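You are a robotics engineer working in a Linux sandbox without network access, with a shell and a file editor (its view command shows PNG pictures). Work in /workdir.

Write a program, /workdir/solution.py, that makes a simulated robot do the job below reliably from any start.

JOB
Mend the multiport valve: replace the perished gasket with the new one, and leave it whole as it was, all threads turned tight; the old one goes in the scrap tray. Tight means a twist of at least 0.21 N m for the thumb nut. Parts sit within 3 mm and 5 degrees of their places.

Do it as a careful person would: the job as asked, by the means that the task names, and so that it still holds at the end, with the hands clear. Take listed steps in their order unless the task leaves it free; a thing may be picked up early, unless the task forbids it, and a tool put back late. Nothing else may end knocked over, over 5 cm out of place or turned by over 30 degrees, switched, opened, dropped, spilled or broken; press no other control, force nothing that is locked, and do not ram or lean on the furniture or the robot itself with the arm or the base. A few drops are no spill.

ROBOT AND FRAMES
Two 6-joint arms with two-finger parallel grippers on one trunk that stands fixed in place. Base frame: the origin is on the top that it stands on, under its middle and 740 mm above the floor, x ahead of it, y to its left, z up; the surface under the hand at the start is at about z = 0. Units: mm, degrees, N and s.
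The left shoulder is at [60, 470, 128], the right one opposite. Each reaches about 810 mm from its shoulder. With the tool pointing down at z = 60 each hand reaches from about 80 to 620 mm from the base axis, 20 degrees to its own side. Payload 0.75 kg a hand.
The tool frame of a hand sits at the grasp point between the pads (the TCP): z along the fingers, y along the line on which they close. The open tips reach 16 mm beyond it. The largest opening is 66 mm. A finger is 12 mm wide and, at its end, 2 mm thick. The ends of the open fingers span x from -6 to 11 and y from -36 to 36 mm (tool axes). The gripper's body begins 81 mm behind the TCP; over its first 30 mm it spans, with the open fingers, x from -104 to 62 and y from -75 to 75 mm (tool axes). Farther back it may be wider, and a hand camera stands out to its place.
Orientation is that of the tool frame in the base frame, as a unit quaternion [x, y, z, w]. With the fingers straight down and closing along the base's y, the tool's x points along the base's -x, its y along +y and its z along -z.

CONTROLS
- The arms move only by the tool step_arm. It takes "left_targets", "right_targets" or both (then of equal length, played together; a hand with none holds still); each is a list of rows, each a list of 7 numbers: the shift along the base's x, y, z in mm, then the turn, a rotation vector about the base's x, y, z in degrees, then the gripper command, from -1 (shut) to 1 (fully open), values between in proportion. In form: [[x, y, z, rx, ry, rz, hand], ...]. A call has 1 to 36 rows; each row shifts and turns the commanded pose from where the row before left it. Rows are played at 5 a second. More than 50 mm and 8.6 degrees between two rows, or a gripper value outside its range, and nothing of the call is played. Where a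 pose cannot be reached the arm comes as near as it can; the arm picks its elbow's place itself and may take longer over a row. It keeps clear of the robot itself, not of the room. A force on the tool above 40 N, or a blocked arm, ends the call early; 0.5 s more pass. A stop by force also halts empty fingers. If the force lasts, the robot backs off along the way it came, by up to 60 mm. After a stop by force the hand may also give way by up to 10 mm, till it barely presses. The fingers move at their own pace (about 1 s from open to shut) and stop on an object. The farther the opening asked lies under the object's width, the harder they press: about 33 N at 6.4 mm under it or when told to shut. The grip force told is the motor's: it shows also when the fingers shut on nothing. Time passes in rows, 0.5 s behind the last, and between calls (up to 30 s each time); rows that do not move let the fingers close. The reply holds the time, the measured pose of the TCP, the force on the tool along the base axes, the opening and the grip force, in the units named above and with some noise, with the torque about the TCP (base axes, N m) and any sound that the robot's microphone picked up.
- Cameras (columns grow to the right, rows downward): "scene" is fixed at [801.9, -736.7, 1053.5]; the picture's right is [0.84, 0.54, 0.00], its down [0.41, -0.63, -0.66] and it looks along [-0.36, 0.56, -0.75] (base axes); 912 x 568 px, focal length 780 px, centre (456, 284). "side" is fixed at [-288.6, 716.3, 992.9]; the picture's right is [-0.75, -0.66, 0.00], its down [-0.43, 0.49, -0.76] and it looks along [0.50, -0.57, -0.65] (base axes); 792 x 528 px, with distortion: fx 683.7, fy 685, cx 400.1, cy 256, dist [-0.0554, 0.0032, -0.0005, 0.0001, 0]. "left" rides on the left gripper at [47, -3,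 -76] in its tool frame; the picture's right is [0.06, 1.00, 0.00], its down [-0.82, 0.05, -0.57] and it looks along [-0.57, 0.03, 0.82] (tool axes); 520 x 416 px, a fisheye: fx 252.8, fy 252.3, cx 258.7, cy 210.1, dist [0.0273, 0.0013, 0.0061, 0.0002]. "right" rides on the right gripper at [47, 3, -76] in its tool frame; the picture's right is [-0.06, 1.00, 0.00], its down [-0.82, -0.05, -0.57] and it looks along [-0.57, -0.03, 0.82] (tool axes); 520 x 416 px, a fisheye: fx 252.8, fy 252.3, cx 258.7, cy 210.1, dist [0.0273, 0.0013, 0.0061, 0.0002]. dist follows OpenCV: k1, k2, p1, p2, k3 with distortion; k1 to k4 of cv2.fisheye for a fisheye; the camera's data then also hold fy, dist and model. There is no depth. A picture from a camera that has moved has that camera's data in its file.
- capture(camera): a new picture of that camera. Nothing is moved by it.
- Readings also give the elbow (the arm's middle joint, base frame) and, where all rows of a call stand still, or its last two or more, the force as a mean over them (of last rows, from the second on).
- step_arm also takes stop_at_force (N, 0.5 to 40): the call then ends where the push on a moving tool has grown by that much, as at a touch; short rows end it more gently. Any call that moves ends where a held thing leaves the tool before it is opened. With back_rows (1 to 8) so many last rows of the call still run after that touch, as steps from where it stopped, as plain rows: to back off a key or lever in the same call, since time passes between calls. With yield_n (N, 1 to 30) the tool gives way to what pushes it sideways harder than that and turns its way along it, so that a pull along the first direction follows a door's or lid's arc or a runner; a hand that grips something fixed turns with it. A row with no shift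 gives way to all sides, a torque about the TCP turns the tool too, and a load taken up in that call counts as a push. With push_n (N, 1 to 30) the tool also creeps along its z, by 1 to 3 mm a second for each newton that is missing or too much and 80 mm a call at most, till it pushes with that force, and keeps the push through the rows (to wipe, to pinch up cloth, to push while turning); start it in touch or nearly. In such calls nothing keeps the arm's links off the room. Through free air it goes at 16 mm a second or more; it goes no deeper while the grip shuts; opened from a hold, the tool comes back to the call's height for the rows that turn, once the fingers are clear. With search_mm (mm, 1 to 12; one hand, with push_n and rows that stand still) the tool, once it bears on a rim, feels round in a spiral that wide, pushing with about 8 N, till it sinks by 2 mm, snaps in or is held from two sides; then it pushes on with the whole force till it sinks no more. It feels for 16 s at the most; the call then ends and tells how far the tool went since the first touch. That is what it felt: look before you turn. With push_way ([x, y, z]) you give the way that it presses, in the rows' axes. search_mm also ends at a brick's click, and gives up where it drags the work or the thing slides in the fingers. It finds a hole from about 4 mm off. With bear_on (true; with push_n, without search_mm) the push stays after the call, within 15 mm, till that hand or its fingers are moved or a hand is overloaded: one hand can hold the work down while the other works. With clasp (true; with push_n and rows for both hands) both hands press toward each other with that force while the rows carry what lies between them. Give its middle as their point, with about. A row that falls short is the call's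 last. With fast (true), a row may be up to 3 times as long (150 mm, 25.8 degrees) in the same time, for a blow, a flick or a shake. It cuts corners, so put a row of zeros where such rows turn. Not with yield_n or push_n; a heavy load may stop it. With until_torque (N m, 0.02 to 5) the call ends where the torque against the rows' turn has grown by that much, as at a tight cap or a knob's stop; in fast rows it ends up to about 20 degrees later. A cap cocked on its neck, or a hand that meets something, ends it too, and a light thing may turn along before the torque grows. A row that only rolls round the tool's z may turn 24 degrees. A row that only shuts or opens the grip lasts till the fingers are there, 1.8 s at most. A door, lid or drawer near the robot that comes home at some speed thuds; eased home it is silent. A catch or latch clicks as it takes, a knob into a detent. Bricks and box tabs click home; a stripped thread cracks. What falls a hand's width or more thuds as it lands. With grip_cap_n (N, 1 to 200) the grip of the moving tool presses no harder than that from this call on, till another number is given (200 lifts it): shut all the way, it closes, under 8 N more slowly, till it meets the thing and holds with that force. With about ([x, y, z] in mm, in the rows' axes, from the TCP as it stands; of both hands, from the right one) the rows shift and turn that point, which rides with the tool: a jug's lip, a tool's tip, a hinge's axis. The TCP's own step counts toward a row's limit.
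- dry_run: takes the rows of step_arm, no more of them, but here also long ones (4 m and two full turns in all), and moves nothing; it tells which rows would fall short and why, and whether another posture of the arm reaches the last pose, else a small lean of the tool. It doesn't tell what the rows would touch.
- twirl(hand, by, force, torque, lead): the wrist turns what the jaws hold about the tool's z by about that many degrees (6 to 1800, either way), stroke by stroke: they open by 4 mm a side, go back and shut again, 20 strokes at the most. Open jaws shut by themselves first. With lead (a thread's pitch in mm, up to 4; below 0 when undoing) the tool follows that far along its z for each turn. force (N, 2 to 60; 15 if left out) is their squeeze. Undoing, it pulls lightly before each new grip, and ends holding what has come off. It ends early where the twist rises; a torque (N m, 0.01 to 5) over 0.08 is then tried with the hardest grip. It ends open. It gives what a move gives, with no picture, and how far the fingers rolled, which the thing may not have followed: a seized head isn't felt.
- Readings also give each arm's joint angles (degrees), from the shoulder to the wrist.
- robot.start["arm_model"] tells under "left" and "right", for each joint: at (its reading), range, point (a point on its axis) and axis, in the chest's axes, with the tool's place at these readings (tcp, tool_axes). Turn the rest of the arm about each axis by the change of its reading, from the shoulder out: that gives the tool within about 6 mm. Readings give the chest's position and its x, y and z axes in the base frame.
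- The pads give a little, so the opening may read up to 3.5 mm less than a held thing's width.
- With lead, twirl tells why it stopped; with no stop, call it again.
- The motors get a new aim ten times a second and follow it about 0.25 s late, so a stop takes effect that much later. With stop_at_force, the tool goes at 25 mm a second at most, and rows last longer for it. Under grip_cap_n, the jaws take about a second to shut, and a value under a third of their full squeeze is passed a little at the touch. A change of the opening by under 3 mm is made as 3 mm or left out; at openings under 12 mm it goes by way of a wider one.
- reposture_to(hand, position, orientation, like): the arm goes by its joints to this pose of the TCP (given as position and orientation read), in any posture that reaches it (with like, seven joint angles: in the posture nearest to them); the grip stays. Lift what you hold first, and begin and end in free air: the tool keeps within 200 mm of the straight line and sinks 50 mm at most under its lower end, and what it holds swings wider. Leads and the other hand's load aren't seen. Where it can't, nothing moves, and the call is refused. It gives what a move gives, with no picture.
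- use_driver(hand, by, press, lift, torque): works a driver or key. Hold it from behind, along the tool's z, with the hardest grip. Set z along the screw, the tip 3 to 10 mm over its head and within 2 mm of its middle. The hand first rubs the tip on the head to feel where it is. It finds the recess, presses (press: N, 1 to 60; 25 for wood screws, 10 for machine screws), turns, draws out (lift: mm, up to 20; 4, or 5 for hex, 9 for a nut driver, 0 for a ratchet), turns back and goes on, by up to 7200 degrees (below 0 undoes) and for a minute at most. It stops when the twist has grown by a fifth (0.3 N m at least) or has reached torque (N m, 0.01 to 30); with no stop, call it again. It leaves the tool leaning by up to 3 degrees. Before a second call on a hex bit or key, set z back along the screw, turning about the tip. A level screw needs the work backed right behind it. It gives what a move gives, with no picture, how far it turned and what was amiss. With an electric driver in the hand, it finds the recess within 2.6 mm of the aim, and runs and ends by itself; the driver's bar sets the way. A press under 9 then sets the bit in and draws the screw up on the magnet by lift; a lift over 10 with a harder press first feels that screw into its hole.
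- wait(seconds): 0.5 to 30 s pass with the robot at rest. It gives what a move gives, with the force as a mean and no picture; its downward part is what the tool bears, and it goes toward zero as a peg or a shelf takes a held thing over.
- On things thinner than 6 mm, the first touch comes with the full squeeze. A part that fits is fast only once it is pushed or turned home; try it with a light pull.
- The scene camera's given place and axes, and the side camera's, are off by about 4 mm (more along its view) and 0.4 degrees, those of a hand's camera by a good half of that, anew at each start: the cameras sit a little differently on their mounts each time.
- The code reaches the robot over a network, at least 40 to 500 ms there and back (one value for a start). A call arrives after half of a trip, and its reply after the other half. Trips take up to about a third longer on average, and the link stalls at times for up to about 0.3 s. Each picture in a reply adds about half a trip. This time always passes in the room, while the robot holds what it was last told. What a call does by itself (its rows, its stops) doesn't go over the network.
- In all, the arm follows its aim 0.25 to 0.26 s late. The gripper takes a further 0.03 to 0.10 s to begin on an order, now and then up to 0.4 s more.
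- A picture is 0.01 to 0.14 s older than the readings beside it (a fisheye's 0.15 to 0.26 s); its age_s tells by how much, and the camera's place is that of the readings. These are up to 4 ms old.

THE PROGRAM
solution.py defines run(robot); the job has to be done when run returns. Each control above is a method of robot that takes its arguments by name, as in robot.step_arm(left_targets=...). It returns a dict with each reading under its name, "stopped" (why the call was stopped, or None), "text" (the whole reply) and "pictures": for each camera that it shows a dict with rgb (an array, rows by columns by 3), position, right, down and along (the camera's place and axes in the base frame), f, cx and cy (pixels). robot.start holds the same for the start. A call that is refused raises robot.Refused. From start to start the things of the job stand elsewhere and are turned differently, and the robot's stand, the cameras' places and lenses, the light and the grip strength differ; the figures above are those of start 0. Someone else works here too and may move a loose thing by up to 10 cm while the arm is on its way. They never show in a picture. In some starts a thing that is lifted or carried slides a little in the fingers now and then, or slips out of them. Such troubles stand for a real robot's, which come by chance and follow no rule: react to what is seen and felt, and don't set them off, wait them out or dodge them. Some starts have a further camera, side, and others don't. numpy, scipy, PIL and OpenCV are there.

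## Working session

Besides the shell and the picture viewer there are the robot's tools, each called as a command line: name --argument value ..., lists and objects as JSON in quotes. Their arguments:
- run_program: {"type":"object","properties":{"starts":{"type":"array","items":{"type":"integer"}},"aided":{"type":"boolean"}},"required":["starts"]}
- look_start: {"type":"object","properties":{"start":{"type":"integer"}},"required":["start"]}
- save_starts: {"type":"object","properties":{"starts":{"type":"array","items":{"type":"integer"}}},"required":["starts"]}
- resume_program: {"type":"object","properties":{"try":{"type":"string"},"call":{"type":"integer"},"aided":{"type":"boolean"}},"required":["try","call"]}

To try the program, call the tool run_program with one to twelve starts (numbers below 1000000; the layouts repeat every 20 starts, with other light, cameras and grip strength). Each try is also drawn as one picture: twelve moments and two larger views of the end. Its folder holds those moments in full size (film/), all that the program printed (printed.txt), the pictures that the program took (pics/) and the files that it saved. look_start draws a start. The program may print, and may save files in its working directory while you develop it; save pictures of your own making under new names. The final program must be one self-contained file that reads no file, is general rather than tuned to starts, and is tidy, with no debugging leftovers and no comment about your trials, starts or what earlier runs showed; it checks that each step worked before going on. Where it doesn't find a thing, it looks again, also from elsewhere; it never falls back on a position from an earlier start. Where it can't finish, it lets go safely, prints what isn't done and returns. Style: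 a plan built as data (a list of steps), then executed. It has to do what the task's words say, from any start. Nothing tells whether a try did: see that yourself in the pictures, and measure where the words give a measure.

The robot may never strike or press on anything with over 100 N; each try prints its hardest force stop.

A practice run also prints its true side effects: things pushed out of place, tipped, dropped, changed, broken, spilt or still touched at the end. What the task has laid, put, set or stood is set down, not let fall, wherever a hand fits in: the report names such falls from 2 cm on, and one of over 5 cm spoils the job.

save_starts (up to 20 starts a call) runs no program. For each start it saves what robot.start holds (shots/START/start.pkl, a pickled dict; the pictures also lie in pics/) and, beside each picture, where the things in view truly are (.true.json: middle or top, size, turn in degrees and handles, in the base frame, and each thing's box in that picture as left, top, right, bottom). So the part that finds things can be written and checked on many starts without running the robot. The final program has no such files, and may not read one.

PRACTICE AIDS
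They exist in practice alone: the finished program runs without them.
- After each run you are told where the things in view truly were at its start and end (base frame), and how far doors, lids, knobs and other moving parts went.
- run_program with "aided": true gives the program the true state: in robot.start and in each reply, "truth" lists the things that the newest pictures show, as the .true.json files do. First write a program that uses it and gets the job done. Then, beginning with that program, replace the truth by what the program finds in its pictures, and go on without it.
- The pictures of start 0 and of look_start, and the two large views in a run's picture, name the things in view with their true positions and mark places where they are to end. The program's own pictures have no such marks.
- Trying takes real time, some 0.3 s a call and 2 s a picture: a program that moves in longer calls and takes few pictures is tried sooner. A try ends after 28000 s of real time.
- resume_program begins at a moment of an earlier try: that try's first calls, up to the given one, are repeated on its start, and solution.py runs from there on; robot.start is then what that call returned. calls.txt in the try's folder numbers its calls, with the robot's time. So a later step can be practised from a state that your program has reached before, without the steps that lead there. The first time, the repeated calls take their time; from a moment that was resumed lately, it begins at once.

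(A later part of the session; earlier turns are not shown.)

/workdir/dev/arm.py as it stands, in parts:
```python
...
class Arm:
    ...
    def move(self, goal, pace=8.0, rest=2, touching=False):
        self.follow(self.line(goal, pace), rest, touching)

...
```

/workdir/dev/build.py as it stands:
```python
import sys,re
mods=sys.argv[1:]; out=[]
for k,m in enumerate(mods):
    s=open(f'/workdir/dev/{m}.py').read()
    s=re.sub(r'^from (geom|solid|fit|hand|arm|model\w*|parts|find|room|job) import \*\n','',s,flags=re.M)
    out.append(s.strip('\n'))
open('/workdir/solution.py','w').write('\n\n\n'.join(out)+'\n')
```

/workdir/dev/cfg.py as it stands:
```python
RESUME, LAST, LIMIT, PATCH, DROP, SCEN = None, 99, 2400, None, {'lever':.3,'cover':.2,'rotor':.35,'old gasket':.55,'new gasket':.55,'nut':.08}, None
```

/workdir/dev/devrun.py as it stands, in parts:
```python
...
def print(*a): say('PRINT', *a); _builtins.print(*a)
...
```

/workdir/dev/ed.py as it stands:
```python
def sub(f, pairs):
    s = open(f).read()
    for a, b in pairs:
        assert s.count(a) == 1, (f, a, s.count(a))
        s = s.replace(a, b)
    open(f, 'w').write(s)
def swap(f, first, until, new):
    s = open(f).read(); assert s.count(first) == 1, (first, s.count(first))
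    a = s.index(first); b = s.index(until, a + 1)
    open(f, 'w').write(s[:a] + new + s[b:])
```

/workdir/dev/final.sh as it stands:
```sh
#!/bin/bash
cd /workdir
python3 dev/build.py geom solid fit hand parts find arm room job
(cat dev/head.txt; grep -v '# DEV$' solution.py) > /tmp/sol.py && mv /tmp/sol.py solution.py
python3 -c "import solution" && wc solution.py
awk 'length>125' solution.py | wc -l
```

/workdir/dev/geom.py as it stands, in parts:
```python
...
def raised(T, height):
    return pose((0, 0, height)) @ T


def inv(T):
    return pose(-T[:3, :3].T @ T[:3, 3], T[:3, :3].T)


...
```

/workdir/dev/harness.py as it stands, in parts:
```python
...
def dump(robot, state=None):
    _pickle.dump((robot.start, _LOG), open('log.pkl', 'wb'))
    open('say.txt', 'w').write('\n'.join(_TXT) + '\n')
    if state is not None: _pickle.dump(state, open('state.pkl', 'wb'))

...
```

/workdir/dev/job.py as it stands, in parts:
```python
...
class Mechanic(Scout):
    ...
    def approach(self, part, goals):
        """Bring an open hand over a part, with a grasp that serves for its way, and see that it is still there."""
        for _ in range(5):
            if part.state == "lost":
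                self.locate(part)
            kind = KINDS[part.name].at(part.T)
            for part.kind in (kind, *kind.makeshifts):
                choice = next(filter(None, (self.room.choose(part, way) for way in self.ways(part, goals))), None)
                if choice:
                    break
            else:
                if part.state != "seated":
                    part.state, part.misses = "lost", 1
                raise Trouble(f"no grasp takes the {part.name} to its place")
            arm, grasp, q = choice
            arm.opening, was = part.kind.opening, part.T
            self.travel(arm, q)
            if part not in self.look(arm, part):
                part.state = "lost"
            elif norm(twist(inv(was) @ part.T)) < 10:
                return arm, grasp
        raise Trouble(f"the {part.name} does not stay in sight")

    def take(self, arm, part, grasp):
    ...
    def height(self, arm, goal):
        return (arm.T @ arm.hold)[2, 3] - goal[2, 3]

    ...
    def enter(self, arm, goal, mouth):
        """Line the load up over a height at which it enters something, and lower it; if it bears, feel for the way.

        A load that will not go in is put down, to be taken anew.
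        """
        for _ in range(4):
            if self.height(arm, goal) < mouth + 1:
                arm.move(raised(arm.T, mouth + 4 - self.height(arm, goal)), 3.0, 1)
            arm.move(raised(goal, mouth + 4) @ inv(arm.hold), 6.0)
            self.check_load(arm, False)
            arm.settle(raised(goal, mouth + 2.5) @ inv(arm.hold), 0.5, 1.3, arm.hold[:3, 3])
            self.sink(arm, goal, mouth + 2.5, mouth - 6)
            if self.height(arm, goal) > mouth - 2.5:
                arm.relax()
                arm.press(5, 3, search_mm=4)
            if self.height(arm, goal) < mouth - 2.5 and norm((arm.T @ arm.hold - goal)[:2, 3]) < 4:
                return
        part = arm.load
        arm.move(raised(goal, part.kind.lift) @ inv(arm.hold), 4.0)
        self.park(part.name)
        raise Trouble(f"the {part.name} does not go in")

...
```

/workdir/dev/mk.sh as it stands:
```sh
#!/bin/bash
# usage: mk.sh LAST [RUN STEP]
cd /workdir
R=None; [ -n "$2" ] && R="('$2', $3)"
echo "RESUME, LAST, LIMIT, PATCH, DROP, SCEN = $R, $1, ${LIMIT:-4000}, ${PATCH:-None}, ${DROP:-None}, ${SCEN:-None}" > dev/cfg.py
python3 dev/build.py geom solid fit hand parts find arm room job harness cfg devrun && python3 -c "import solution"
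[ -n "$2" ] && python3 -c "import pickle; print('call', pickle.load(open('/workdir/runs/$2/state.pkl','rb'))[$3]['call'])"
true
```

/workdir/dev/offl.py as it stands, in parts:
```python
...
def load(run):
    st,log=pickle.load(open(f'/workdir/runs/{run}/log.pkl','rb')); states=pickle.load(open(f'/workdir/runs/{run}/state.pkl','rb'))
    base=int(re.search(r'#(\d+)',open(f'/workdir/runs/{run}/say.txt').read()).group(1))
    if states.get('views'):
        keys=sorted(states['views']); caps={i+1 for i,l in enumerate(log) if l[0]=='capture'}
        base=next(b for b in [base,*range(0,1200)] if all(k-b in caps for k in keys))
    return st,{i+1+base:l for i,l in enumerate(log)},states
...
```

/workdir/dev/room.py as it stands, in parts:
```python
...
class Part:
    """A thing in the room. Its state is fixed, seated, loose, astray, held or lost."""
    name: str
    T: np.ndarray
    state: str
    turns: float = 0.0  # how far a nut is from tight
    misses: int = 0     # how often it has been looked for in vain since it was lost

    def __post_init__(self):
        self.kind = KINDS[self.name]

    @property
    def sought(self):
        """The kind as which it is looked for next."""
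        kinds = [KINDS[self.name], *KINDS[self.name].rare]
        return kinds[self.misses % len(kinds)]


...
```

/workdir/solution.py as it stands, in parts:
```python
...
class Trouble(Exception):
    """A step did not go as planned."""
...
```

```bash
cd /workdir/dev; python3 - <<'E'
from ed import sub
sub('job.py', [
("""        arm.move(raised(goal, part.kind.lift) @ inv(arm.hold), 4.0)
        self.park""", """        arm.move(raised(arm.T, part.kind.lift - self.height(arm, goal)), 4.0)
        self.park"""),
])
E
cd ..; python3 - <<'E'
import pickle
s=pickle.load(open('/workdir/runs/052_start109/state.pkl','rb')); print({k:v['call'] for k,v in s.items() if k!='views'})
s=pickle.load(open('/workdir/runs/052_start118/state.pkl','rb')); print({k:v['call'] for k,v in s.items() if k!='views'}); print([c for c in s['views'] if 525<c<560])
E
tail -3 runs/052_start109/calls.txt
```

```text
{0: 0, 1: 30, 'end': 91}
{0: 0, 1: 32, 2: 76, 3: 128, 4: 139, 5: 174, 6: 185, 7: 228, 8: 239, 9: 260, 10: 298, 11: 323, 12: 386, 13: 437, 14: 475, 15: 778, 16: 824, 17: 852, 18: 892, 19: 981, 20: 1020, 21: 1023, 22: 1059, 23: 1061, 24: 1062, 'end': 1062}
[526, 532, 534, 536, 547, 558]
89 234.2 s step_arm
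90 237.0 s step_arm
91 240.4 s step_arm
```

```bash
cd /workdir; mkdir -p /tmp/x109; python3 - <<'E'
import pickle
s=pickle.load(open('/workdir/runs/052_start109/state.pkl','rb')); s[1]=s['end']; pickle.dump(s,open('/workdir/runs/052_start109/state1.pkl','wb'))
E
mkdir -p dev/x109 && mv runs/052_start109/state1.pkl dev/x109/state.pkl; LIMIT=900 dev/mk.sh 1 ../dev/x109 1
```

```text
call 91
```

resume_program --try "052_start109" --call 91 --aided true

```text
start 109: the program ran to its end; ended at 332 s after 49 calls; force stops 0; side effects: none; picture: runs/053_start109/film.png
truly, at the start (base frame, mm): new gasket middle [209.0, 221.0, 16.0], turned -93.0 degrees; valve cover middle [158.0, 50.0, 100.0], turned -90.0 degrees; thumb nut middle [224.0, 50.0, 104.0], turned -90.0 degrees; thumb nut middle [105.0, 126.0, 104.0], turned -90.0 degrees; thumb nut middle [105.0, -26.0, 104.0], turned -90.0 degrees; selector lever middle [114.0, 50.0, 139.0], turned -90.0 degrees; valve scrap top [167.0, -203.0, 4.0], turned -62.0 degrees; packing card middle [209.0, 221.0, 6.0], turned -103.0 degrees; leaflet middle [474.0, 114.0, 133.0], turned -75.0 degrees; scrap tray middle [167.0, -203.0, 16.0], turned -62.0 degrees
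truly, at the end (base frame, mm): new gasket middle [207.0, 222.0, 16.0], turned -93.0 degrees; valve rotor middle [140.0, 51.0, 110.0], turned -90.0 degrees; valve cover middle [158.0, 50.0, 100.0], turned -90.0 degrees; thumb nut middle [224.0, 50.0, 104.0], turned -90.0 degrees; thumb nut middle [105.0, 126.0, 104.0], turned -90.0 degrees; thumb nut middle [105.0, -26.0, 104.0], turned -90.0 degrees; selector lever middle [326.0, 430.0, 9.0], turned 89.0 degrees; valve scrap top [167.0, -203.0, 4.0], turned -62.0 degrees; packing card middle [207.0, 222.0, 6.0], turned -103.0 degrees; leaflet middle [474.0, 114.0, 133.0], turned -75.0 degrees; scrap tray middle [167.0, -203.0, 16.0], turned -62.0 degrees
reached the end #140 t=332 real 45
```

```bash
cd /workdir; grep "took" runs/053_start109/say.txt | cut -c1-150; PATCH="(536,536)" LIMIT=900 dev/mk.sh 14 052_start118 14
```

```text
#103 t=273 took lever left T [287.4 178.3  22.7] head -80 lean 3 q [ 54.  16. 111.  -3.  55. -25.] gap 14.80
#124 t=309 took lever left T [300.7 433.8  19.4] head 1 lean 4 q [  9.  -4. 139.  -1.  47.  10.] gap 28.70
call 475
```

resume_program --try "052_start118" --call 536 --aided true

```text
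start 118: the program ran to its end; ended at 1588 s after 89 calls; force stops 0; side effects: none; picture: runs/054_start118/film.png
truly, at the start (base frame, mm): new gasket middle [249.0, 257.0, 16.0], turned -44.0 degrees; valve cover middle [308.0, 0.0, 100.0], turned -90.0 degrees; thumb nut middle [374.0, 0.0, 104.0], turned -90.0 degrees; thumb nut middle [255.0, 76.0, 104.0], turned -90.0 degrees; thumb nut middle [254.0, -76.0, 104.0], turned -90.0 degrees; selector lever middle [264.0, 0.0, 139.0], turned -90.0 degrees; valve scrap top [303.0, -222.0, 4.0], turned -70.0 degrees; scrap tray middle [303.0, -222.0, 16.0], turned -70.0 degrees; packing card middle [249.0, 257.0, 6.0], turned -54.0 degrees; leaflet middle [629.0, 18.0, 133.0], turned -92.0 degrees
truly, at the end (base frame, mm): new gasket middle [291.0, 0.0, 73.0], turned -162.0 degrees; valve rotor middle [290.0, 0.0, 110.0], turned -90.0 degrees; valve cover middle [308.0, 0.0, 100.0], turned -90.0 degrees; thumb nut middle [374.0, 0.0, 110.0], turned 149.0 degrees; thumb nut middle [170.0, 148.0, 23.0], turned -132.0 degrees; thumb nut middle [451.0, -151.0, 23.0], turned -126.0 degrees; selector lever middle [435.0, 190.0, 9.0], turned 73.0 degrees; perished gasket middle [301.0, -223.0, 8.0], turned -75.0 degrees; valve scrap top [303.0, -222.0, 4.0], turned -70.0 degrees; leaflet middle [634.0, 16.0, 133.0], turned -93.0 degrees; scrap tray middle [303.0, -222.0, 16.0], turned -70.0 degrees; packing card middle [250.0, 257.0, 6.0], turned -54.0 degrees
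fit_in nut 1: the nut 1 does not go in
reached the end #625 t=1587 real 90
```

```bash
cd /workdir/runs; n=0; for d in 03[3-9]_* 04[0-9]_*; do grep -q "INJECT\|tumble" $d/say.txt 2>/dev/null && continue; grep -q "step 23\|whole again\|Not done" $d/say.txt $d/printed.txt 2>/dev/null || continue; n=$((n+1)); grep -h ":" $d/printed.txt | grep -v "^Not done" | sed 's/nut [123]/nut/g; s/row [0-9]* ([a-z]* hand)//; s/; the comm.*//' | sort -u; done > /tmp/ev.txt; echo $n runs; sort /tmp/ev.txt | uniq -c | sort -rn | cut -c1-130 | head -40
```

```text
73 runs
      5 fit_in cover: the fingers missed the cover
      4 scrap old gasket: stopped in : the held thing left the tool
      4 fit_in rotor: stopped in : the held thing left the tool
      3 park cover: stopped in : the held thing left the tool
      2 fit_in new gasket: the new gasket does not sit in its place
      1 unscrew nut: stopped in : the force on the tool passed its limit at 47 N (the readings are from after the stop)
      1 unload : there is no place to lay the cover down
      1 screw nut: the fingers have lost nut
      1 screw nut: nut is not on its stud
      1 screw nut: no grasp takes the nut to its place
      1 scrap old gasket: the old gasket is not to be found
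      1 scrap old gasket: the old gasket has swung in the fingers
      1 scrap old gasket: the old gasket does not stay in sight
      1 recover : there is no place to lay the cover down
      1 park nut: no grasp takes the nut to its place
      1 park lever: the lever has swung in the fingers
      1 fit_in rotor: the rotor does not stay in sight
      1 fit_in rotor: the rotor does not sit in its place
      1 fit_in new gasket: the new gasket has swung in the fingers
      1 fit_in new gasket: stopped in : the held thing left the tool
      1 fit_in cover: there is no place to lay the cover down
      1 fit_in cover: the cover is not seen in the fingers
```

```bash
cd /workdir/dev; python3 - <<'E'
from ed import sub
sub('job.py', [
("""        raise Trouble(f"the {part.name} does not stay in sight")
""", """        part.misses = 1
        raise Trouble(f"the {part.name} does not stay in sight")
"""),
])
sub('room.py', [
("""    misses: int = 0     # how often it has been looked for in vain since it was lost
""", """    misses: int = 0     # how often it has been looked for in vain since it was last found
"""),
])
E
for f in geom parts find arm room job; do cp $f.py ${f}_v9.py; done; cd ..; dev/final.sh; diff runs/049_start160/solution.py solution.py; python3 -m pyflakes solution.py 2>&1 | head -5
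```

```text
  2038  13234 101920 solution.py
0
506,507c506,507
< def wheel(paint):
<     return ([tube(paint, 52.0, 0, 8, bore=46.4)] + [block(paint, (12, 47), (-2.6, 2.6), (0, 8), f) for f in SPOKES]
---
> def wheel(paint, spokes):
>     return ([tube(paint, 52.0, 0, 8, bore=46.4)] + [block(paint, (12, 47), (-2.6, 2.6), (0, 8), f) for f in spokes]
546a547
> GASKET_ON_EDGE, GASKET_TIPPING = (pose((0, 0, z), turn("y", tilt)) for z, tilt in ((52, 90), (39.8, 50)))
571a573,574
>     rare: list = ()           # those of them that are looked for only when it has not been found otherwise
>     makeshifts: list = ()     # the kinds as which it is moved to a free spot when its own grips are hemmed in
594,595c597,602
<     return Kind(wheel(paint), (paint,), 72.0, packing=packing, pad=13.5, width=4.2, opening=18.0,
<                 grips=[f @ flat(25, 0, 6, heading) for f in SPOKES for heading in (0, 180)], mouths=(14, 6), hang=58.0)
---
>     on_edge = Kind(wheel(paint, []), (paint,), rests=(GASKET_ON_EDGE,), stages=(GASKET_TIPPING, GASKET_ON_EDGE),
>                    grips=[inv(GASKET_ON_EDGE) @ flat(4, 0, 101, heading) for heading in (90, -90)],
>                    pad=7, width=7.0, opening=30.0)
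>     return Kind(wheel(paint, SPOKES), (paint,), 72.0, packing=packing, pad=13.5, width=4.2, opening=18.0,
>                 grips=[f @ flat(25, 0, 6, heading) for f in SPOKES for heading in (0, 180)], mouths=(14, 6), hang=58.0,
>                 fallen=[on_edge], rare=[on_edge])
632a640,642
> for lever in (KINDS["lever"], KINDS["lever"].fallen[0]):
>     lever.makeshifts = [replace(lever, stages=lever.stages[-1:], pad=10.5, width=14.5, opening=26.0,
>                                 grips=[flat(x, 0, 12.2, heading) for x in (-26, -40) for heading in (0, 180)])]
1166a1177
>     misses: int = 0     # how often it has been looked for in vain since it was last found
1170a1182,1187
>     @property
>     def sought(self):
>         """The kind as which it is looked for next."""
>         kinds = [KINDS[self.name], *KINDS[self.name].rare]
>         return kinds[self.misses % len(kinds)]
> 
1450c1467
<         view, kind = self.view, KINDS[part.name]
---
>         view, kind = self.view, part.sought
1467c1484,1487
<         """Take the best of the guesses for a lost part's pose, if the last picture bears it out."""
---
>         """Take the best of the guesses for a lost part's pose, if the last picture bears it out.
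> 
>         A gasket on its edge is taken by its rim, so its spokes don't count: its pose is given with -x upward.
>         """
1469c1489
<         thing = find(self.view, KINDS[part.name], guessed, others, least)
---
>         thing = find(self.view, part.sought, guessed, others, least)
1472c1492,1496
<         part.T, part.state, part.kind = thing.T, "astray", KINDS[part.name].at(thing.T)
---
>         if "gasket" in part.name and abs(tilt_of(thing.T) - 90) < 25:
>             thing.T = thing.T @ flat(0, 0, 0, np.degrees(np.arctan2(-thing.T[2, 1], -thing.T[2, 0])))
>         elif part.sought is not KINDS[part.name]:
>             return False
>         part.T, part.state, part.kind, part.misses = thing.T, "astray", KINDS[part.name].at(thing.T), 0
1514a1539
>         part.misses += 1
1628c1653,1654
<         return [goals] * (tilt_of(part.T) < 60) + [partial(self.room.spots, part, rest) for rest in part.kind.stages]
---
>         ready = part.kind is KINDS[part.name] and tilt_of(part.T) < 60
>         return [goals] * ready + [partial(self.room.spots, part, rest) for rest in part.kind.stages]
1635,1637c1661,1668
<             part.kind = KINDS[part.name].at(part.T)
<             choice = next(filter(None, (self.room.choose(part, way) for way in self.ways(part, goals))), None)
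<             if choice is None:
---
>             kind = KINDS[part.name].at(part.T)
>             for part.kind in (kind, *kind.makeshifts):
>                 choice = next(filter(None, (self.room.choose(part, way) for way in self.ways(part, goals))), None)
>                 if choice:
>                     break
>             else:
>                 if part.state != "seated":
>                     part.state, part.misses = "lost", 1
1645a1677
>         part.misses = 1
1731c1763
<         if not self.sink(arm, goal, 5, -12) or self.height(arm, goal) > 5:
---
>         if not (self.sink(arm, goal, 5, -12) or tilt_of(goal) > 15) or self.height(arm, goal) > 5:
1759c1791,1794
<         """Line the load up over a height at which it enters something, and lower it; if it bears, feel for the way."""
---
>         """Line the load up over a height at which it enters something, and lower it; if it bears, feel for the way.
> 
>         A load that will not go in is put down, to be taken anew.
>         """
1772c1807,1810
<         raise Trouble(f"the {arm.load.name} does not go in")
---
>         part = arm.load
>         arm.move(raised(arm.T, part.kind.lift - self.height(arm, goal)), 4.0)
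>         self.park(part.name)
>         raise Trouble(f"the {part.name} does not go in")
python3.13: No module named pyflakes
```

run_program --starts '[176,177,178,179,180,181,182,183,184,185,186,187]'

```text
start 176: the program ran to its end; ended at 1747 s after 631 calls; force stops 0; side effects: none; picture: runs/055_start176/film.png
truly, at the start (base frame, mm): new gasket middle [389.0, 191.0, 16.0], turned -75.0 degrees; valve cover middle [258.0, -50.0, 100.0], turned -90.0 degrees; thumb nut middle [324.0, -50.0, 104.0], turned -90.0 degrees; thumb nut middle [205.0, 26.0, 104.0], turned -90.0 degrees; thumb nut middle [204.0, -126.0, 104.0], turned -90.0 degrees; selector lever middle [214.0, -50.0, 139.0], turned -90.0 degrees; valve scrap top [243.0, -305.0, 4.0], turned -102.0 degrees; scrap tray middle [243.0, -305.0, 16.0], turned -102.0 degrees; packing card middle [389.0, 191.0, 6.0], turned -85.0 degrees; leaflet middle [596.0, -26.0, 133.0], turned -94.0 degrees
truly, at the end (base frame, mm): new gasket middle [241.0, -49.0, 73.0], turned -90.0 degrees; valve rotor middle [240.0, -50.0, 110.0], turned -89.0 degrees; valve cover middle [258.0, -49.0, 100.0], turned -90.0 degrees; thumb nut middle [324.0, -50.0, 104.0], turned -140.0 degrees; thumb nut middle [205.0, 26.0, 104.0], turned -98.0 degrees; thumb nut middle [204.0, -126.0, 104.0], turned -137.0 degrees; selector lever middle [214.0, -50.0, 139.0], turned -90.0 degrees; perished gasket middle [243.0, -305.0, 8.0], turned -119.0 degrees; valve scrap top [244.0, -304.0, 4.0], turned -102.0 degrees; scrap tray middle [244.0, -304.0, 16.0], turned -102.0 degrees; packing card middle [389.0, 191.0, 6.0], turned -85.0 degrees
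The valve is whole again, with the new gasket in it; the old one is in the tray.

start 177: the program ran to its end; ended at 1874 s after 648 calls; force stops 0; side effects: none; picture: runs/055_start177/film.png
truly, at the start (base frame, mm): new gasket middle [300.0, 174.0, 16.0], turned -72.0 degrees; valve cover middle [208.0, 0.0, 100.0], turned -90.0 degrees; thumb nut middle [274.0, 0.0, 104.0], turned -90.0 degrees; thumb nut middle [155.0, 76.0, 104.0], turned -90.0 degrees; thumb nut middle [154.0, -76.0, 104.0], turned -90.0 degrees; selector lever middle [164.0, 0.0, 139.0], turned -90.0 degrees; valve scrap top [237.0, -224.0, 4.0], turned -100.0 degrees; packing card middle [300.0, 174.0, 6.0], turned -82.0 degrees; scrap tray middle [237.0, -224.0, 16.0], turned -100.0 degrees; leaflet middle [542.0, 66.0, 133.0], turned -92.0 degrees
truly, at the end (base frame, mm): new gasket middle [190.0, 0.0, 73.0], turned -90.0 degrees; valve cover middle [207.0, -1.0, 100.0], turned -90.0 degrees; thumb nut middle [274.0, 0.0, 104.0], turned -127.0 degrees; thumb nut middle [155.0, 76.0, 104.0], turned 155.0 degrees; thumb nut middle [154.0, -76.0, 104.0], turned -57.0 degrees; selector lever middle [164.0, 0.0, 139.0], turned -91.0 degrees; perished gasket middle [237.0, -224.0, 8.0], turned -135.0 degrees; valve scrap top [239.0, -222.0, 4.0], turned -100.0 degrees; scrap tray middle [239.0, -222.0, 16.0], turned -100.0 degrees; packing card middle [300.0, 174.0, 6.0], turned -82.0 degrees
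fit_in cover: stopped in row 12 (left hand): the held thing left the tool; the commanded pose is now the measured one
The valve is whole again, with the new gasket in it; the old one is in the tray.

start 178: the program ran to its end; ended at 1721 s after 663 calls; force stops 0; side effects: none; picture: runs/055_start178/film.png
truly, at the start (base frame, mm): new gasket middle [249.0, 257.0, 16.0], turned -44.0 degrees; valve cover middle [308.0, 0.0, 100.0], turned -90.0 degrees; thumb nut middle [374.0, 0.0, 104.0], turned -90.0 degrees; thumb nut middle [255.0, 76.0, 104.0], turned -90.0 degrees; thumb nut middle [254.0, -76.0, 104.0], turned -90.0 degrees; selector lever middle [264.0, 0.0, 139.0], turned -90.0 degrees; valve scrap top [303.0, -222.0, 4.0], turned -70.0 degrees; packing card middle [249.0, 257.0, 6.0], turned -54.0 degrees; scrap tray middle [303.0, -222.0, 16.0], turned -70.0 degrees; leaflet middle [629.0, 18.0, 133.0], turned -92.0 degrees
truly, at the end (base frame, mm): new gasket middle [290.0, 0.0, 73.0], turned -19.0 degrees; valve cover middle [308.0, -1.0, 100.0], turned -90.0 degrees; thumb nut middle [374.0, 0.0, 104.0], turned -158.0 degrees; thumb nut middle [255.0, 76.0, 104.0], turned -143.0 degrees; thumb nut middle [254.0, -76.0, 104.0], turned -140.0 degrees; selector lever middle [265.0, -1.0, 139.0], turned -90.0 degrees; perished gasket middle [302.0, -223.0, 8.0], turned -76.0 degrees; valve scrap top [303.0, -222.0, 4.0], turned -70.0 degrees; packing card middle [249.0, 257.0, 6.0], turned -54.0 degrees; scrap tray middle [303.0, -222.0, 16.0], turned -70.0 degrees
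fit_in rotor: stopped in row 9 (left hand): the held thing left the tool; the commanded pose is now the measured one
The valve is whole again, with the new gasket in it; the old one is in the tray.

start 179: the program ran to its end; ended at 1741 s after 634 calls; force stops 0; side effects: none; picture: runs/055_start179/film.png
truly, at the start (base frame, mm): new gasket middle [395.0, 296.0, 16.0], turned -80.0 degrees; valve cover middle [258.0, 50.0, 100.0], turned -90.0 degrees; thumb nut middle [324.0, 50.0, 104.0], turned -90.0 degrees; thumb nut middle [205.0, 126.0, 104.0], turned -90.0 degrees; thumb nut middle [205.0, -26.0, 104.0], turned -90.0 degrees; selector lever middle [214.0, 50.0, 139.0], turned -90.0 degrees; valve scrap top [297.0, -265.0, 4.0], turned -86.0 degrees; packing card middle [395.0, 296.0, 6.0], turned -90.0 degrees; scrap tray middle [297.0, -265.0, 16.0], turned -86.0 degrees; leaflet middle [585.0, -35.0, 133.0], turned -94.0 degrees
truly, at the end (base frame, mm): new gasket middle [241.0, 49.0, 73.0], turned -89.0 degrees; valve cover middle [258.0, 50.0, 100.0], turned -90.0 degrees; thumb nut middle [324.0, 50.0, 104.0], turned -161.0 degrees; thumb nut middle [205.0, 126.0, 104.0], turned -147.0 degrees; thumb nut middle [205.0, -26.0, 104.0], turned -160.0 degrees; selector lever middle [214.0, 50.0, 139.0], turned -91.0 degrees; perished gasket middle [297.0, -265.0, 8.0], turned -90.0 degrees; valve scrap top [299.0, -264.0, 4.0], turned -86.0 degrees; scrap tray middle [299.0, -264.0, 16.0], turned -86.0 degrees; packing card middle [395.0, 297.0, 6.0], turned -90.0 degrees
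park cover: stopped in row 11 (left hand): the held thing left the tool; the commanded pose is now the measured one
The valve is whole again, with the new gasket in it; the old one is in the tray.

start 180: the program ran to its end; ended at 1838 s after 666 calls; force stops 0; side effects: none; picture: runs/055_start180/film.png
truly, at the start (base frame, mm): new gasket middle [360.0, 193.0, 16.0], turned -106.0 degrees; valve cover middle [308.0, 0.0, 100.0], turned -90.0 degrees; thumb nut middle [374.0, 0.0, 104.0], turned -90.0 degrees; thumb nut middle [255.0, 76.0, 104.0], turned -90.0 degrees; thumb nut middle [255.0, -76.0, 104.0], turned -90.0 degrees; selector lever middle [264.0, 0.0, 139.0], turned -90.0 degrees; valve scrap top [392.0, -216.0, 4.0], turned -117.0 degrees; packing card middle [360.0, 193.0, 6.0], turned -116.0 degrees; scrap tray middle [392.0, -216.0, 16.0], turned -117.0 degrees; leaflet middle [622.0, 91.0, 133.0], turned -93.0 degrees
truly, at the end (base frame, mm): new gasket middle [289.0, 1.0, 73.0], turned -89.0 degrees; valve cover middle [308.0, -1.0, 100.0], turned -90.0 degrees; thumb nut middle [374.0, 0.0, 104.0], turned 106.0 degrees; thumb nut middle [255.0, 76.0, 104.0], turned 160.0 degrees; thumb nut middle [254.0, -76.0, 104.0], turned -126.0 degrees; selector lever middle [264.0, 0.0, 139.0], turned -90.0 degrees; perished gasket middle [391.0, -217.0, 8.0], turned -90.0 degrees; valve scrap top [392.0, -216.0, 4.0], turned -117.0 degrees; scrap tray middle [392.0, -216.0, 16.0], turned -117.0 degrees; packing card middle [360.0, 193.0, 6.0], turned -116.0 degrees
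The valve is whole again, with the new gasket in it; the old one is in the tray.

start 181: the program ran to its end; ended at 1913 s after 740 calls; force stops 0; side effects: none; picture: runs/055_start181/film.png
truly, at the start (base frame, mm): new gasket middle [211.0, 283.0, 16.0], turned -119.0 degrees; valve cover middle [158.0, 50.0, 100.0], turned -90.0 degrees; thumb nut middle [224.0, 50.0, 104.0], turned -90.0 degrees; thumb nut middle [105.0, 126.0, 104.0], turned -90.0 degrees; thumb nut middle [105.0, -26.0, 104.0], turned -90.0 degrees; selector lever middle [114.0, 50.0, 139.0], turned -90.0 degrees; valve scrap top [129.0, -236.0, 4.0], turned -128.0 degrees; packing card middle [211.0, 283.0, 6.0], turned -129.0 degrees; leaflet middle [465.0, 65.0, 133.0], turned -96.0 degrees; scrap tray middle [129.0, -236.0, 16.0], turned -128.0 degrees
truly, at the end (base frame, mm): new gasket middle [140.0, 50.0, 73.0], turned -90.0 degrees; valve cover middle [158.0, 49.0, 100.0], turned -90.0 degrees; thumb nut middle [224.0, 50.0, 104.0], turned -163.0 degrees; thumb nut middle [105.0, 126.0, 104.0], turned 151.0 degrees; thumb nut middle [104.0, -26.0, 104.0], turned -8.0 degrees; selector lever middle [114.0, 50.0, 139.0], turned -91.0 degrees; perished gasket middle [128.0, -238.0, 8.0], turned -15.0 degrees; valve scrap top [129.0, -236.0, 4.0], turned -128.0 degrees; packing card middle [212.0, 284.0, 6.0], turned -129.0 degrees; scrap tray middle [129.0, -236.0, 16.0], turned -128.0 degrees
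park lever: the lever has swung in the fingers
The valve is whole again, with the new gasket in it; the old one is in the tray.

start 182: the program ran to its end; ended at 1892 s after 701 calls; force stops 0; side effects: none; picture: runs/055_start182/film.png
truly, at the start (base frame, mm): new gasket middle [142.0, 255.0, 16.0], turned -100.0 degrees; valve cover middle [158.0, 0.0, 100.0], turned -90.0 degrees; thumb nut middle [224.0, 0.0, 104.0], turned -90.0 degrees; thumb nut middle [105.0, 76.0, 104.0], turned -90.0 degrees; thumb nut middle [104.0, -76.0, 104.0], turned -90.0 degrees; selector lever middle [114.0, 0.0, 139.0], turned -90.0 degrees; valve scrap top [131.0, -189.0, 4.0], turned -88.0 degrees; leaflet middle [496.0, -25.0, 133.0], turned -87.0 degrees; packing card middle [142.0, 255.0, 6.0], turned -110.0 degrees; scrap tray middle [131.0, -189.0, 16.0], turned -88.0 degrees
truly, at the end (base frame, mm): new gasket middle [139.0, 0.0, 73.0], turned -89.0 degrees; valve cover middle [158.0, -1.0, 100.0], turned -90.0 degrees; thumb nut middle [224.0, 0.0, 104.0], turned -118.0 degrees; thumb nut middle [105.0, 76.0, 104.0], turned -168.0 degrees; thumb nut middle [104.0, -76.0, 104.0], turned -112.0 degrees; selector lever middle [114.0, 0.0, 139.0], turned -89.0 degrees; perished gasket middle [133.0, -190.0, 8.0], turned -30.0 degrees; valve scrap top [131.0, -189.0, 4.0], turned -88.0 degrees; packing card middle [142.0, 256.0, 6.0], turned -110.0 degrees; scrap tray middle [131.0, -189.0, 16.0], turned -88.0 degrees
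The valve is whole again, with the new gasket in it; the old one is in the tray.

start 183: the program ran to its end; ended at 1685 s after 660 calls; force stops 0; side effects: none; picture: runs/055_start183/film.png
truly, at the start (base frame, mm): new gasket middle [348.0, 163.0, 16.0], turned -47.0 degrees; valve cover middle [258.0, 0.0, 100.0], turned -90.0 degrees; thumb nut middle [324.0, 0.0, 104.0], turned -90.0 degrees; thumb nut middle [205.0, 76.0, 104.0], turned -90.0 degrees; thumb nut middle [204.0, -76.0, 104.0], turned -90.0 degrees; selector lever middle [214.0, 0.0, 139.0], turned -90.0 degrees; valve scrap top [236.0, -319.0, 4.0], turned -56.0 degrees; packing card middle [348.0, 163.0, 6.0], turned -57.0 degrees; scrap tray middle [236.0, -319.0, 16.0], turned -56.0 degrees; leaflet middle [596.0, -19.0, 133.0], turned -83.0 degrees
truly, at the end (base frame, mm): new gasket middle [240.0, 1.0, 73.0], turned -18.0 degrees; valve rotor middle [240.0, -1.0, 110.0], turned -91.0 degrees; valve cover middle [257.0, 0.0, 100.0], turned -90.0 degrees; thumb nut middle [324.0, 0.0, 104.0], turned -141.0 degrees; thumb nut middle [205.0, 76.0, 104.0], turned -145.0 degrees; thumb nut middle [204.0, -76.0, 104.0], turned -179.0 degrees; selector lever middle [214.0, -1.0, 139.0], turned -90.0 degrees; perished gasket middle [235.0, -319.0, 8.0], turned -90.0 degrees; valve scrap top [236.0, -318.0, 4.0], turned -56.0 degrees; scrap tray middle [236.0, -318.0, 16.0], turned -56.0 degrees; packing card middle [348.0, 163.0, 6.0], turned -57.0 degrees
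The valve is whole again, with the new gasket in it; the old one is in the tray.

start 184: the program ran to its end; ended at 1862 s after 628 calls; force stops 0; side effects: none; picture: runs/055_start184/film.png
truly, at the start (base frame, mm): new gasket middle [188.0, 271.0, 16.0], turned -81.0 degrees; valve cover middle [208.0, 0.0, 100.0], turned -90.0 degrees; thumb nut middle [274.0, 0.0, 104.0], turned -90.0 degrees; thumb nut middle [155.0, 76.0, 104.0], turned -90.0 degrees; thumb nut middle [154.0, -76.0, 104.0], turned -90.0 degrees; selector lever middle [164.0, 0.0, 139.0], turned -90.0 degrees; valve scrap top [169.0, -233.0, 4.0], turned -129.0 degrees; leaflet middle [516.0, 87.0, 133.0], turned -108.0 degrees; packing card middle [188.0, 271.0, 6.0], turned -91.0 degrees; scrap tray middle [169.0, -233.0, 16.0], turned -129.0 degrees
truly, at the end (base frame, mm): new gasket middle [190.0, 0.0, 73.0], turned -90.0 degrees; valve rotor middle [190.0, -1.0, 110.0], turned -90.0 degrees; valve cover middle [208.0, 0.0, 100.0], turned -90.0 degrees; thumb nut middle [274.0, 0.0, 104.0], turned -139.0 degrees; thumb nut middle [155.0, 76.0, 104.0], turned 165.0 degrees; thumb nut middle [154.0, -76.0, 104.0], turned -116.0 degrees; selector lever middle [164.0, -1.0, 139.0], turned -89.0 degrees; perished gasket middle [169.0, -233.0, 8.0], turned -105.0 degrees; valve scrap top [170.0, -232.0, 4.0], turned -129.0 degrees; packing card middle [188.0, 271.0, 6.0], turned -91.0 degrees; scrap tray middle [170.0, -232.0, 16.0], turned -129.0 degrees
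The valve is whole again, with the new gasket in it; the old one is in the tray.

start 185: the program ran to its end; ended at 1911 s after 730 calls; force stops 0; side effects: none; picture: runs/055_start185/film.png
truly, at the start (base frame, mm): new gasket middle [173.0, 269.0, 16.0], turned -66.0 degrees; valve cover middle [158.0, 50.0, 100.0], turned -90.0 degrees; thumb nut middle [224.0, 50.0, 104.0], turned -90.0 degrees; thumb nut middle [105.0, 126.0, 104.0], turned -90.0 degrees; thumb nut middle [105.0, -26.0, 104.0], turned -90.0 degrees; selector lever middle [114.0, 50.0, 139.0], turned -90.0 degrees; valve scrap top [176.0, -177.0, 4.0], turned -101.0 degrees; packing card middle [173.0, 269.0, 6.0], turned -76.0 degrees; leaflet middle [466.0, 21.0, 133.0], turned -88.0 degrees; scrap tray middle [176.0, -177.0, 16.0], turned -101.0 degrees
truly, at the end (base frame, mm): new gasket middle [140.0, 49.0, 73.0], turned -91.0 degrees; valve cover middle [158.0, 51.0, 100.0], turned -90.0 degrees; thumb nut middle [224.0, 50.0, 104.0], turned -125.0 degrees; thumb nut middle [104.0, 126.0, 104.0], turned 175.0 degrees; thumb nut middle [104.0, -26.0, 104.0], turned -138.0 degrees; selector lever middle [114.0, 51.0, 139.0], turned -90.0 degrees; perished gasket middle [175.0, -177.0, 8.0], turned -15.0 degrees; valve scrap top [176.0, -177.0, 4.0], turned -101.0 degrees; packing card middle [174.0, 269.0, 6.0], turned -76.0 degrees; scrap tray middle [176.0, -177.0, 16.0], turned -101.0 degrees
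park cover: stopped in row 6 (left hand): the held thing left the tool; the commanded pose is now the measured one
park cover: stopped in row 23 (left hand): the held thing left the tool; the commanded pose is now the measured one
The valve is whole again, with the new gasket in it; the old one is in the tray.

start 186: the program ran to its end; ended at 1633 s after 644 calls; force stops 0; side effects: none; picture: runs/055_start186/film.png
truly, at the start (base frame, mm): new gasket middle [330.0, 341.0, 16.0], turned -100.0 degrees; valve cover middle [258.0, 50.0, 100.0], turned -90.0 degrees; thumb nut middle [324.0, 50.0, 104.0], turned -90.0 degrees; thumb nut middle [205.0, 126.0, 104.0], turned -90.0 degrees; thumb nut middle [204.0, -26.0, 104.0], turned -90.0 degrees; selector lever middle [215.0, 50.0, 139.0], turned -90.0 degrees; valve scrap top [200.0, -208.0, 4.0], turned -123.0 degrees; packing card middle [330.0, 341.0, 6.0], turned -110.0 degrees; scrap tray middle [200.0, -208.0, 16.0], turned -123.0 degrees; leaflet middle [572.0, -4.0, 133.0], turned -91.0 degrees
truly, at the end (base frame, mm): new gasket middle [240.0, 49.0, 73.0], turned -90.0 degrees; valve cover middle [258.0, 49.0, 100.0], turned -90.0 degrees; thumb nut middle [324.0, 50.0, 104.0], turned -152.0 degrees; thumb nut middle [205.0, 126.0, 104.0], turned -126.0 degrees; thumb nut middle [204.0, -26.0, 104.0], turned -127.0 degrees; selector lever middle [215.0, 50.0, 139.0], turned -91.0 degrees; perished gasket middle [201.0, -209.0, 8.0], turned -60.0 degrees; valve scrap top [201.0, -208.0, 4.0], turned -123.0 degrees; packing card middle [330.0, 341.0, 6.0], turned -110.0 degrees; scrap tray middle [201.0, -208.0, 16.0], turned -123.0 degrees
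fit_in rotor: stopped in row 7 (left hand): the held thing left the tool; the commanded pose is now the measured one
The valve is whole again, with the new gasket in it; the old one is in the tray.

start 187: the program ran to its end; ended at 1948 s after 655 calls; force stops 0; side effects: none; picture: runs/055_start187/film.png
truly, at the start (base frame, mm): new gasket middle [352.0, 239.0, 16.0], turned -65.0 degrees; valve cover middle [308.0, 0.0, 100.0], turned -90.0 degrees; thumb nut middle [374.0, 0.0, 104.0], turned -90.0 degrees; thumb nut middle [255.0, 76.0, 104.0], turned -90.0 degrees; thumb nut middle [254.0, -76.0, 104.0], turned -90.0 degrees; selector lever middle [264.0, 0.0, 139.0], turned -90.0 degrees; valve scrap top [303.0, -261.0, 4.0], turned -80.0 degrees; scrap tray middle [303.0, -261.0, 16.0], turned -80.0 degrees; packing card middle [352.0, 239.0, 6.0], turned -75.0 degrees; leaflet middle [603.0, 103.0, 133.0], turned -83.0 degrees
truly, at the end (base frame, mm): new gasket middle [290.0, -1.0, 73.0], turned -90.0 degrees; valve rotor middle [290.0, 0.0, 110.0], turned -87.0 degrees; valve cover middle [308.0, -1.0, 100.0], turned -90.0 degrees; thumb nut middle [374.0, 0.0, 104.0], turned -112.0 degrees; thumb nut middle [255.0, 76.0, 104.0], turned -126.0 degrees; thumb nut middle [254.0, -76.0, 104.0], turned -138.0 degrees; selector lever middle [265.0, -1.0, 139.0], turned -88.0 degrees; perished gasket middle [302.0, -263.0, 8.0], turned -90.0 degrees; valve scrap top [304.0, -260.0, 4.0], turned -80.0 degrees; scrap tray middle [304.0, -260.0, 16.0], turned -80.0 degrees; packing card middle [352.0, 239.0, 6.0], turned -75.0 degrees
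The valve is whole again, with the new gasket in it; the old one is in the tray.
```

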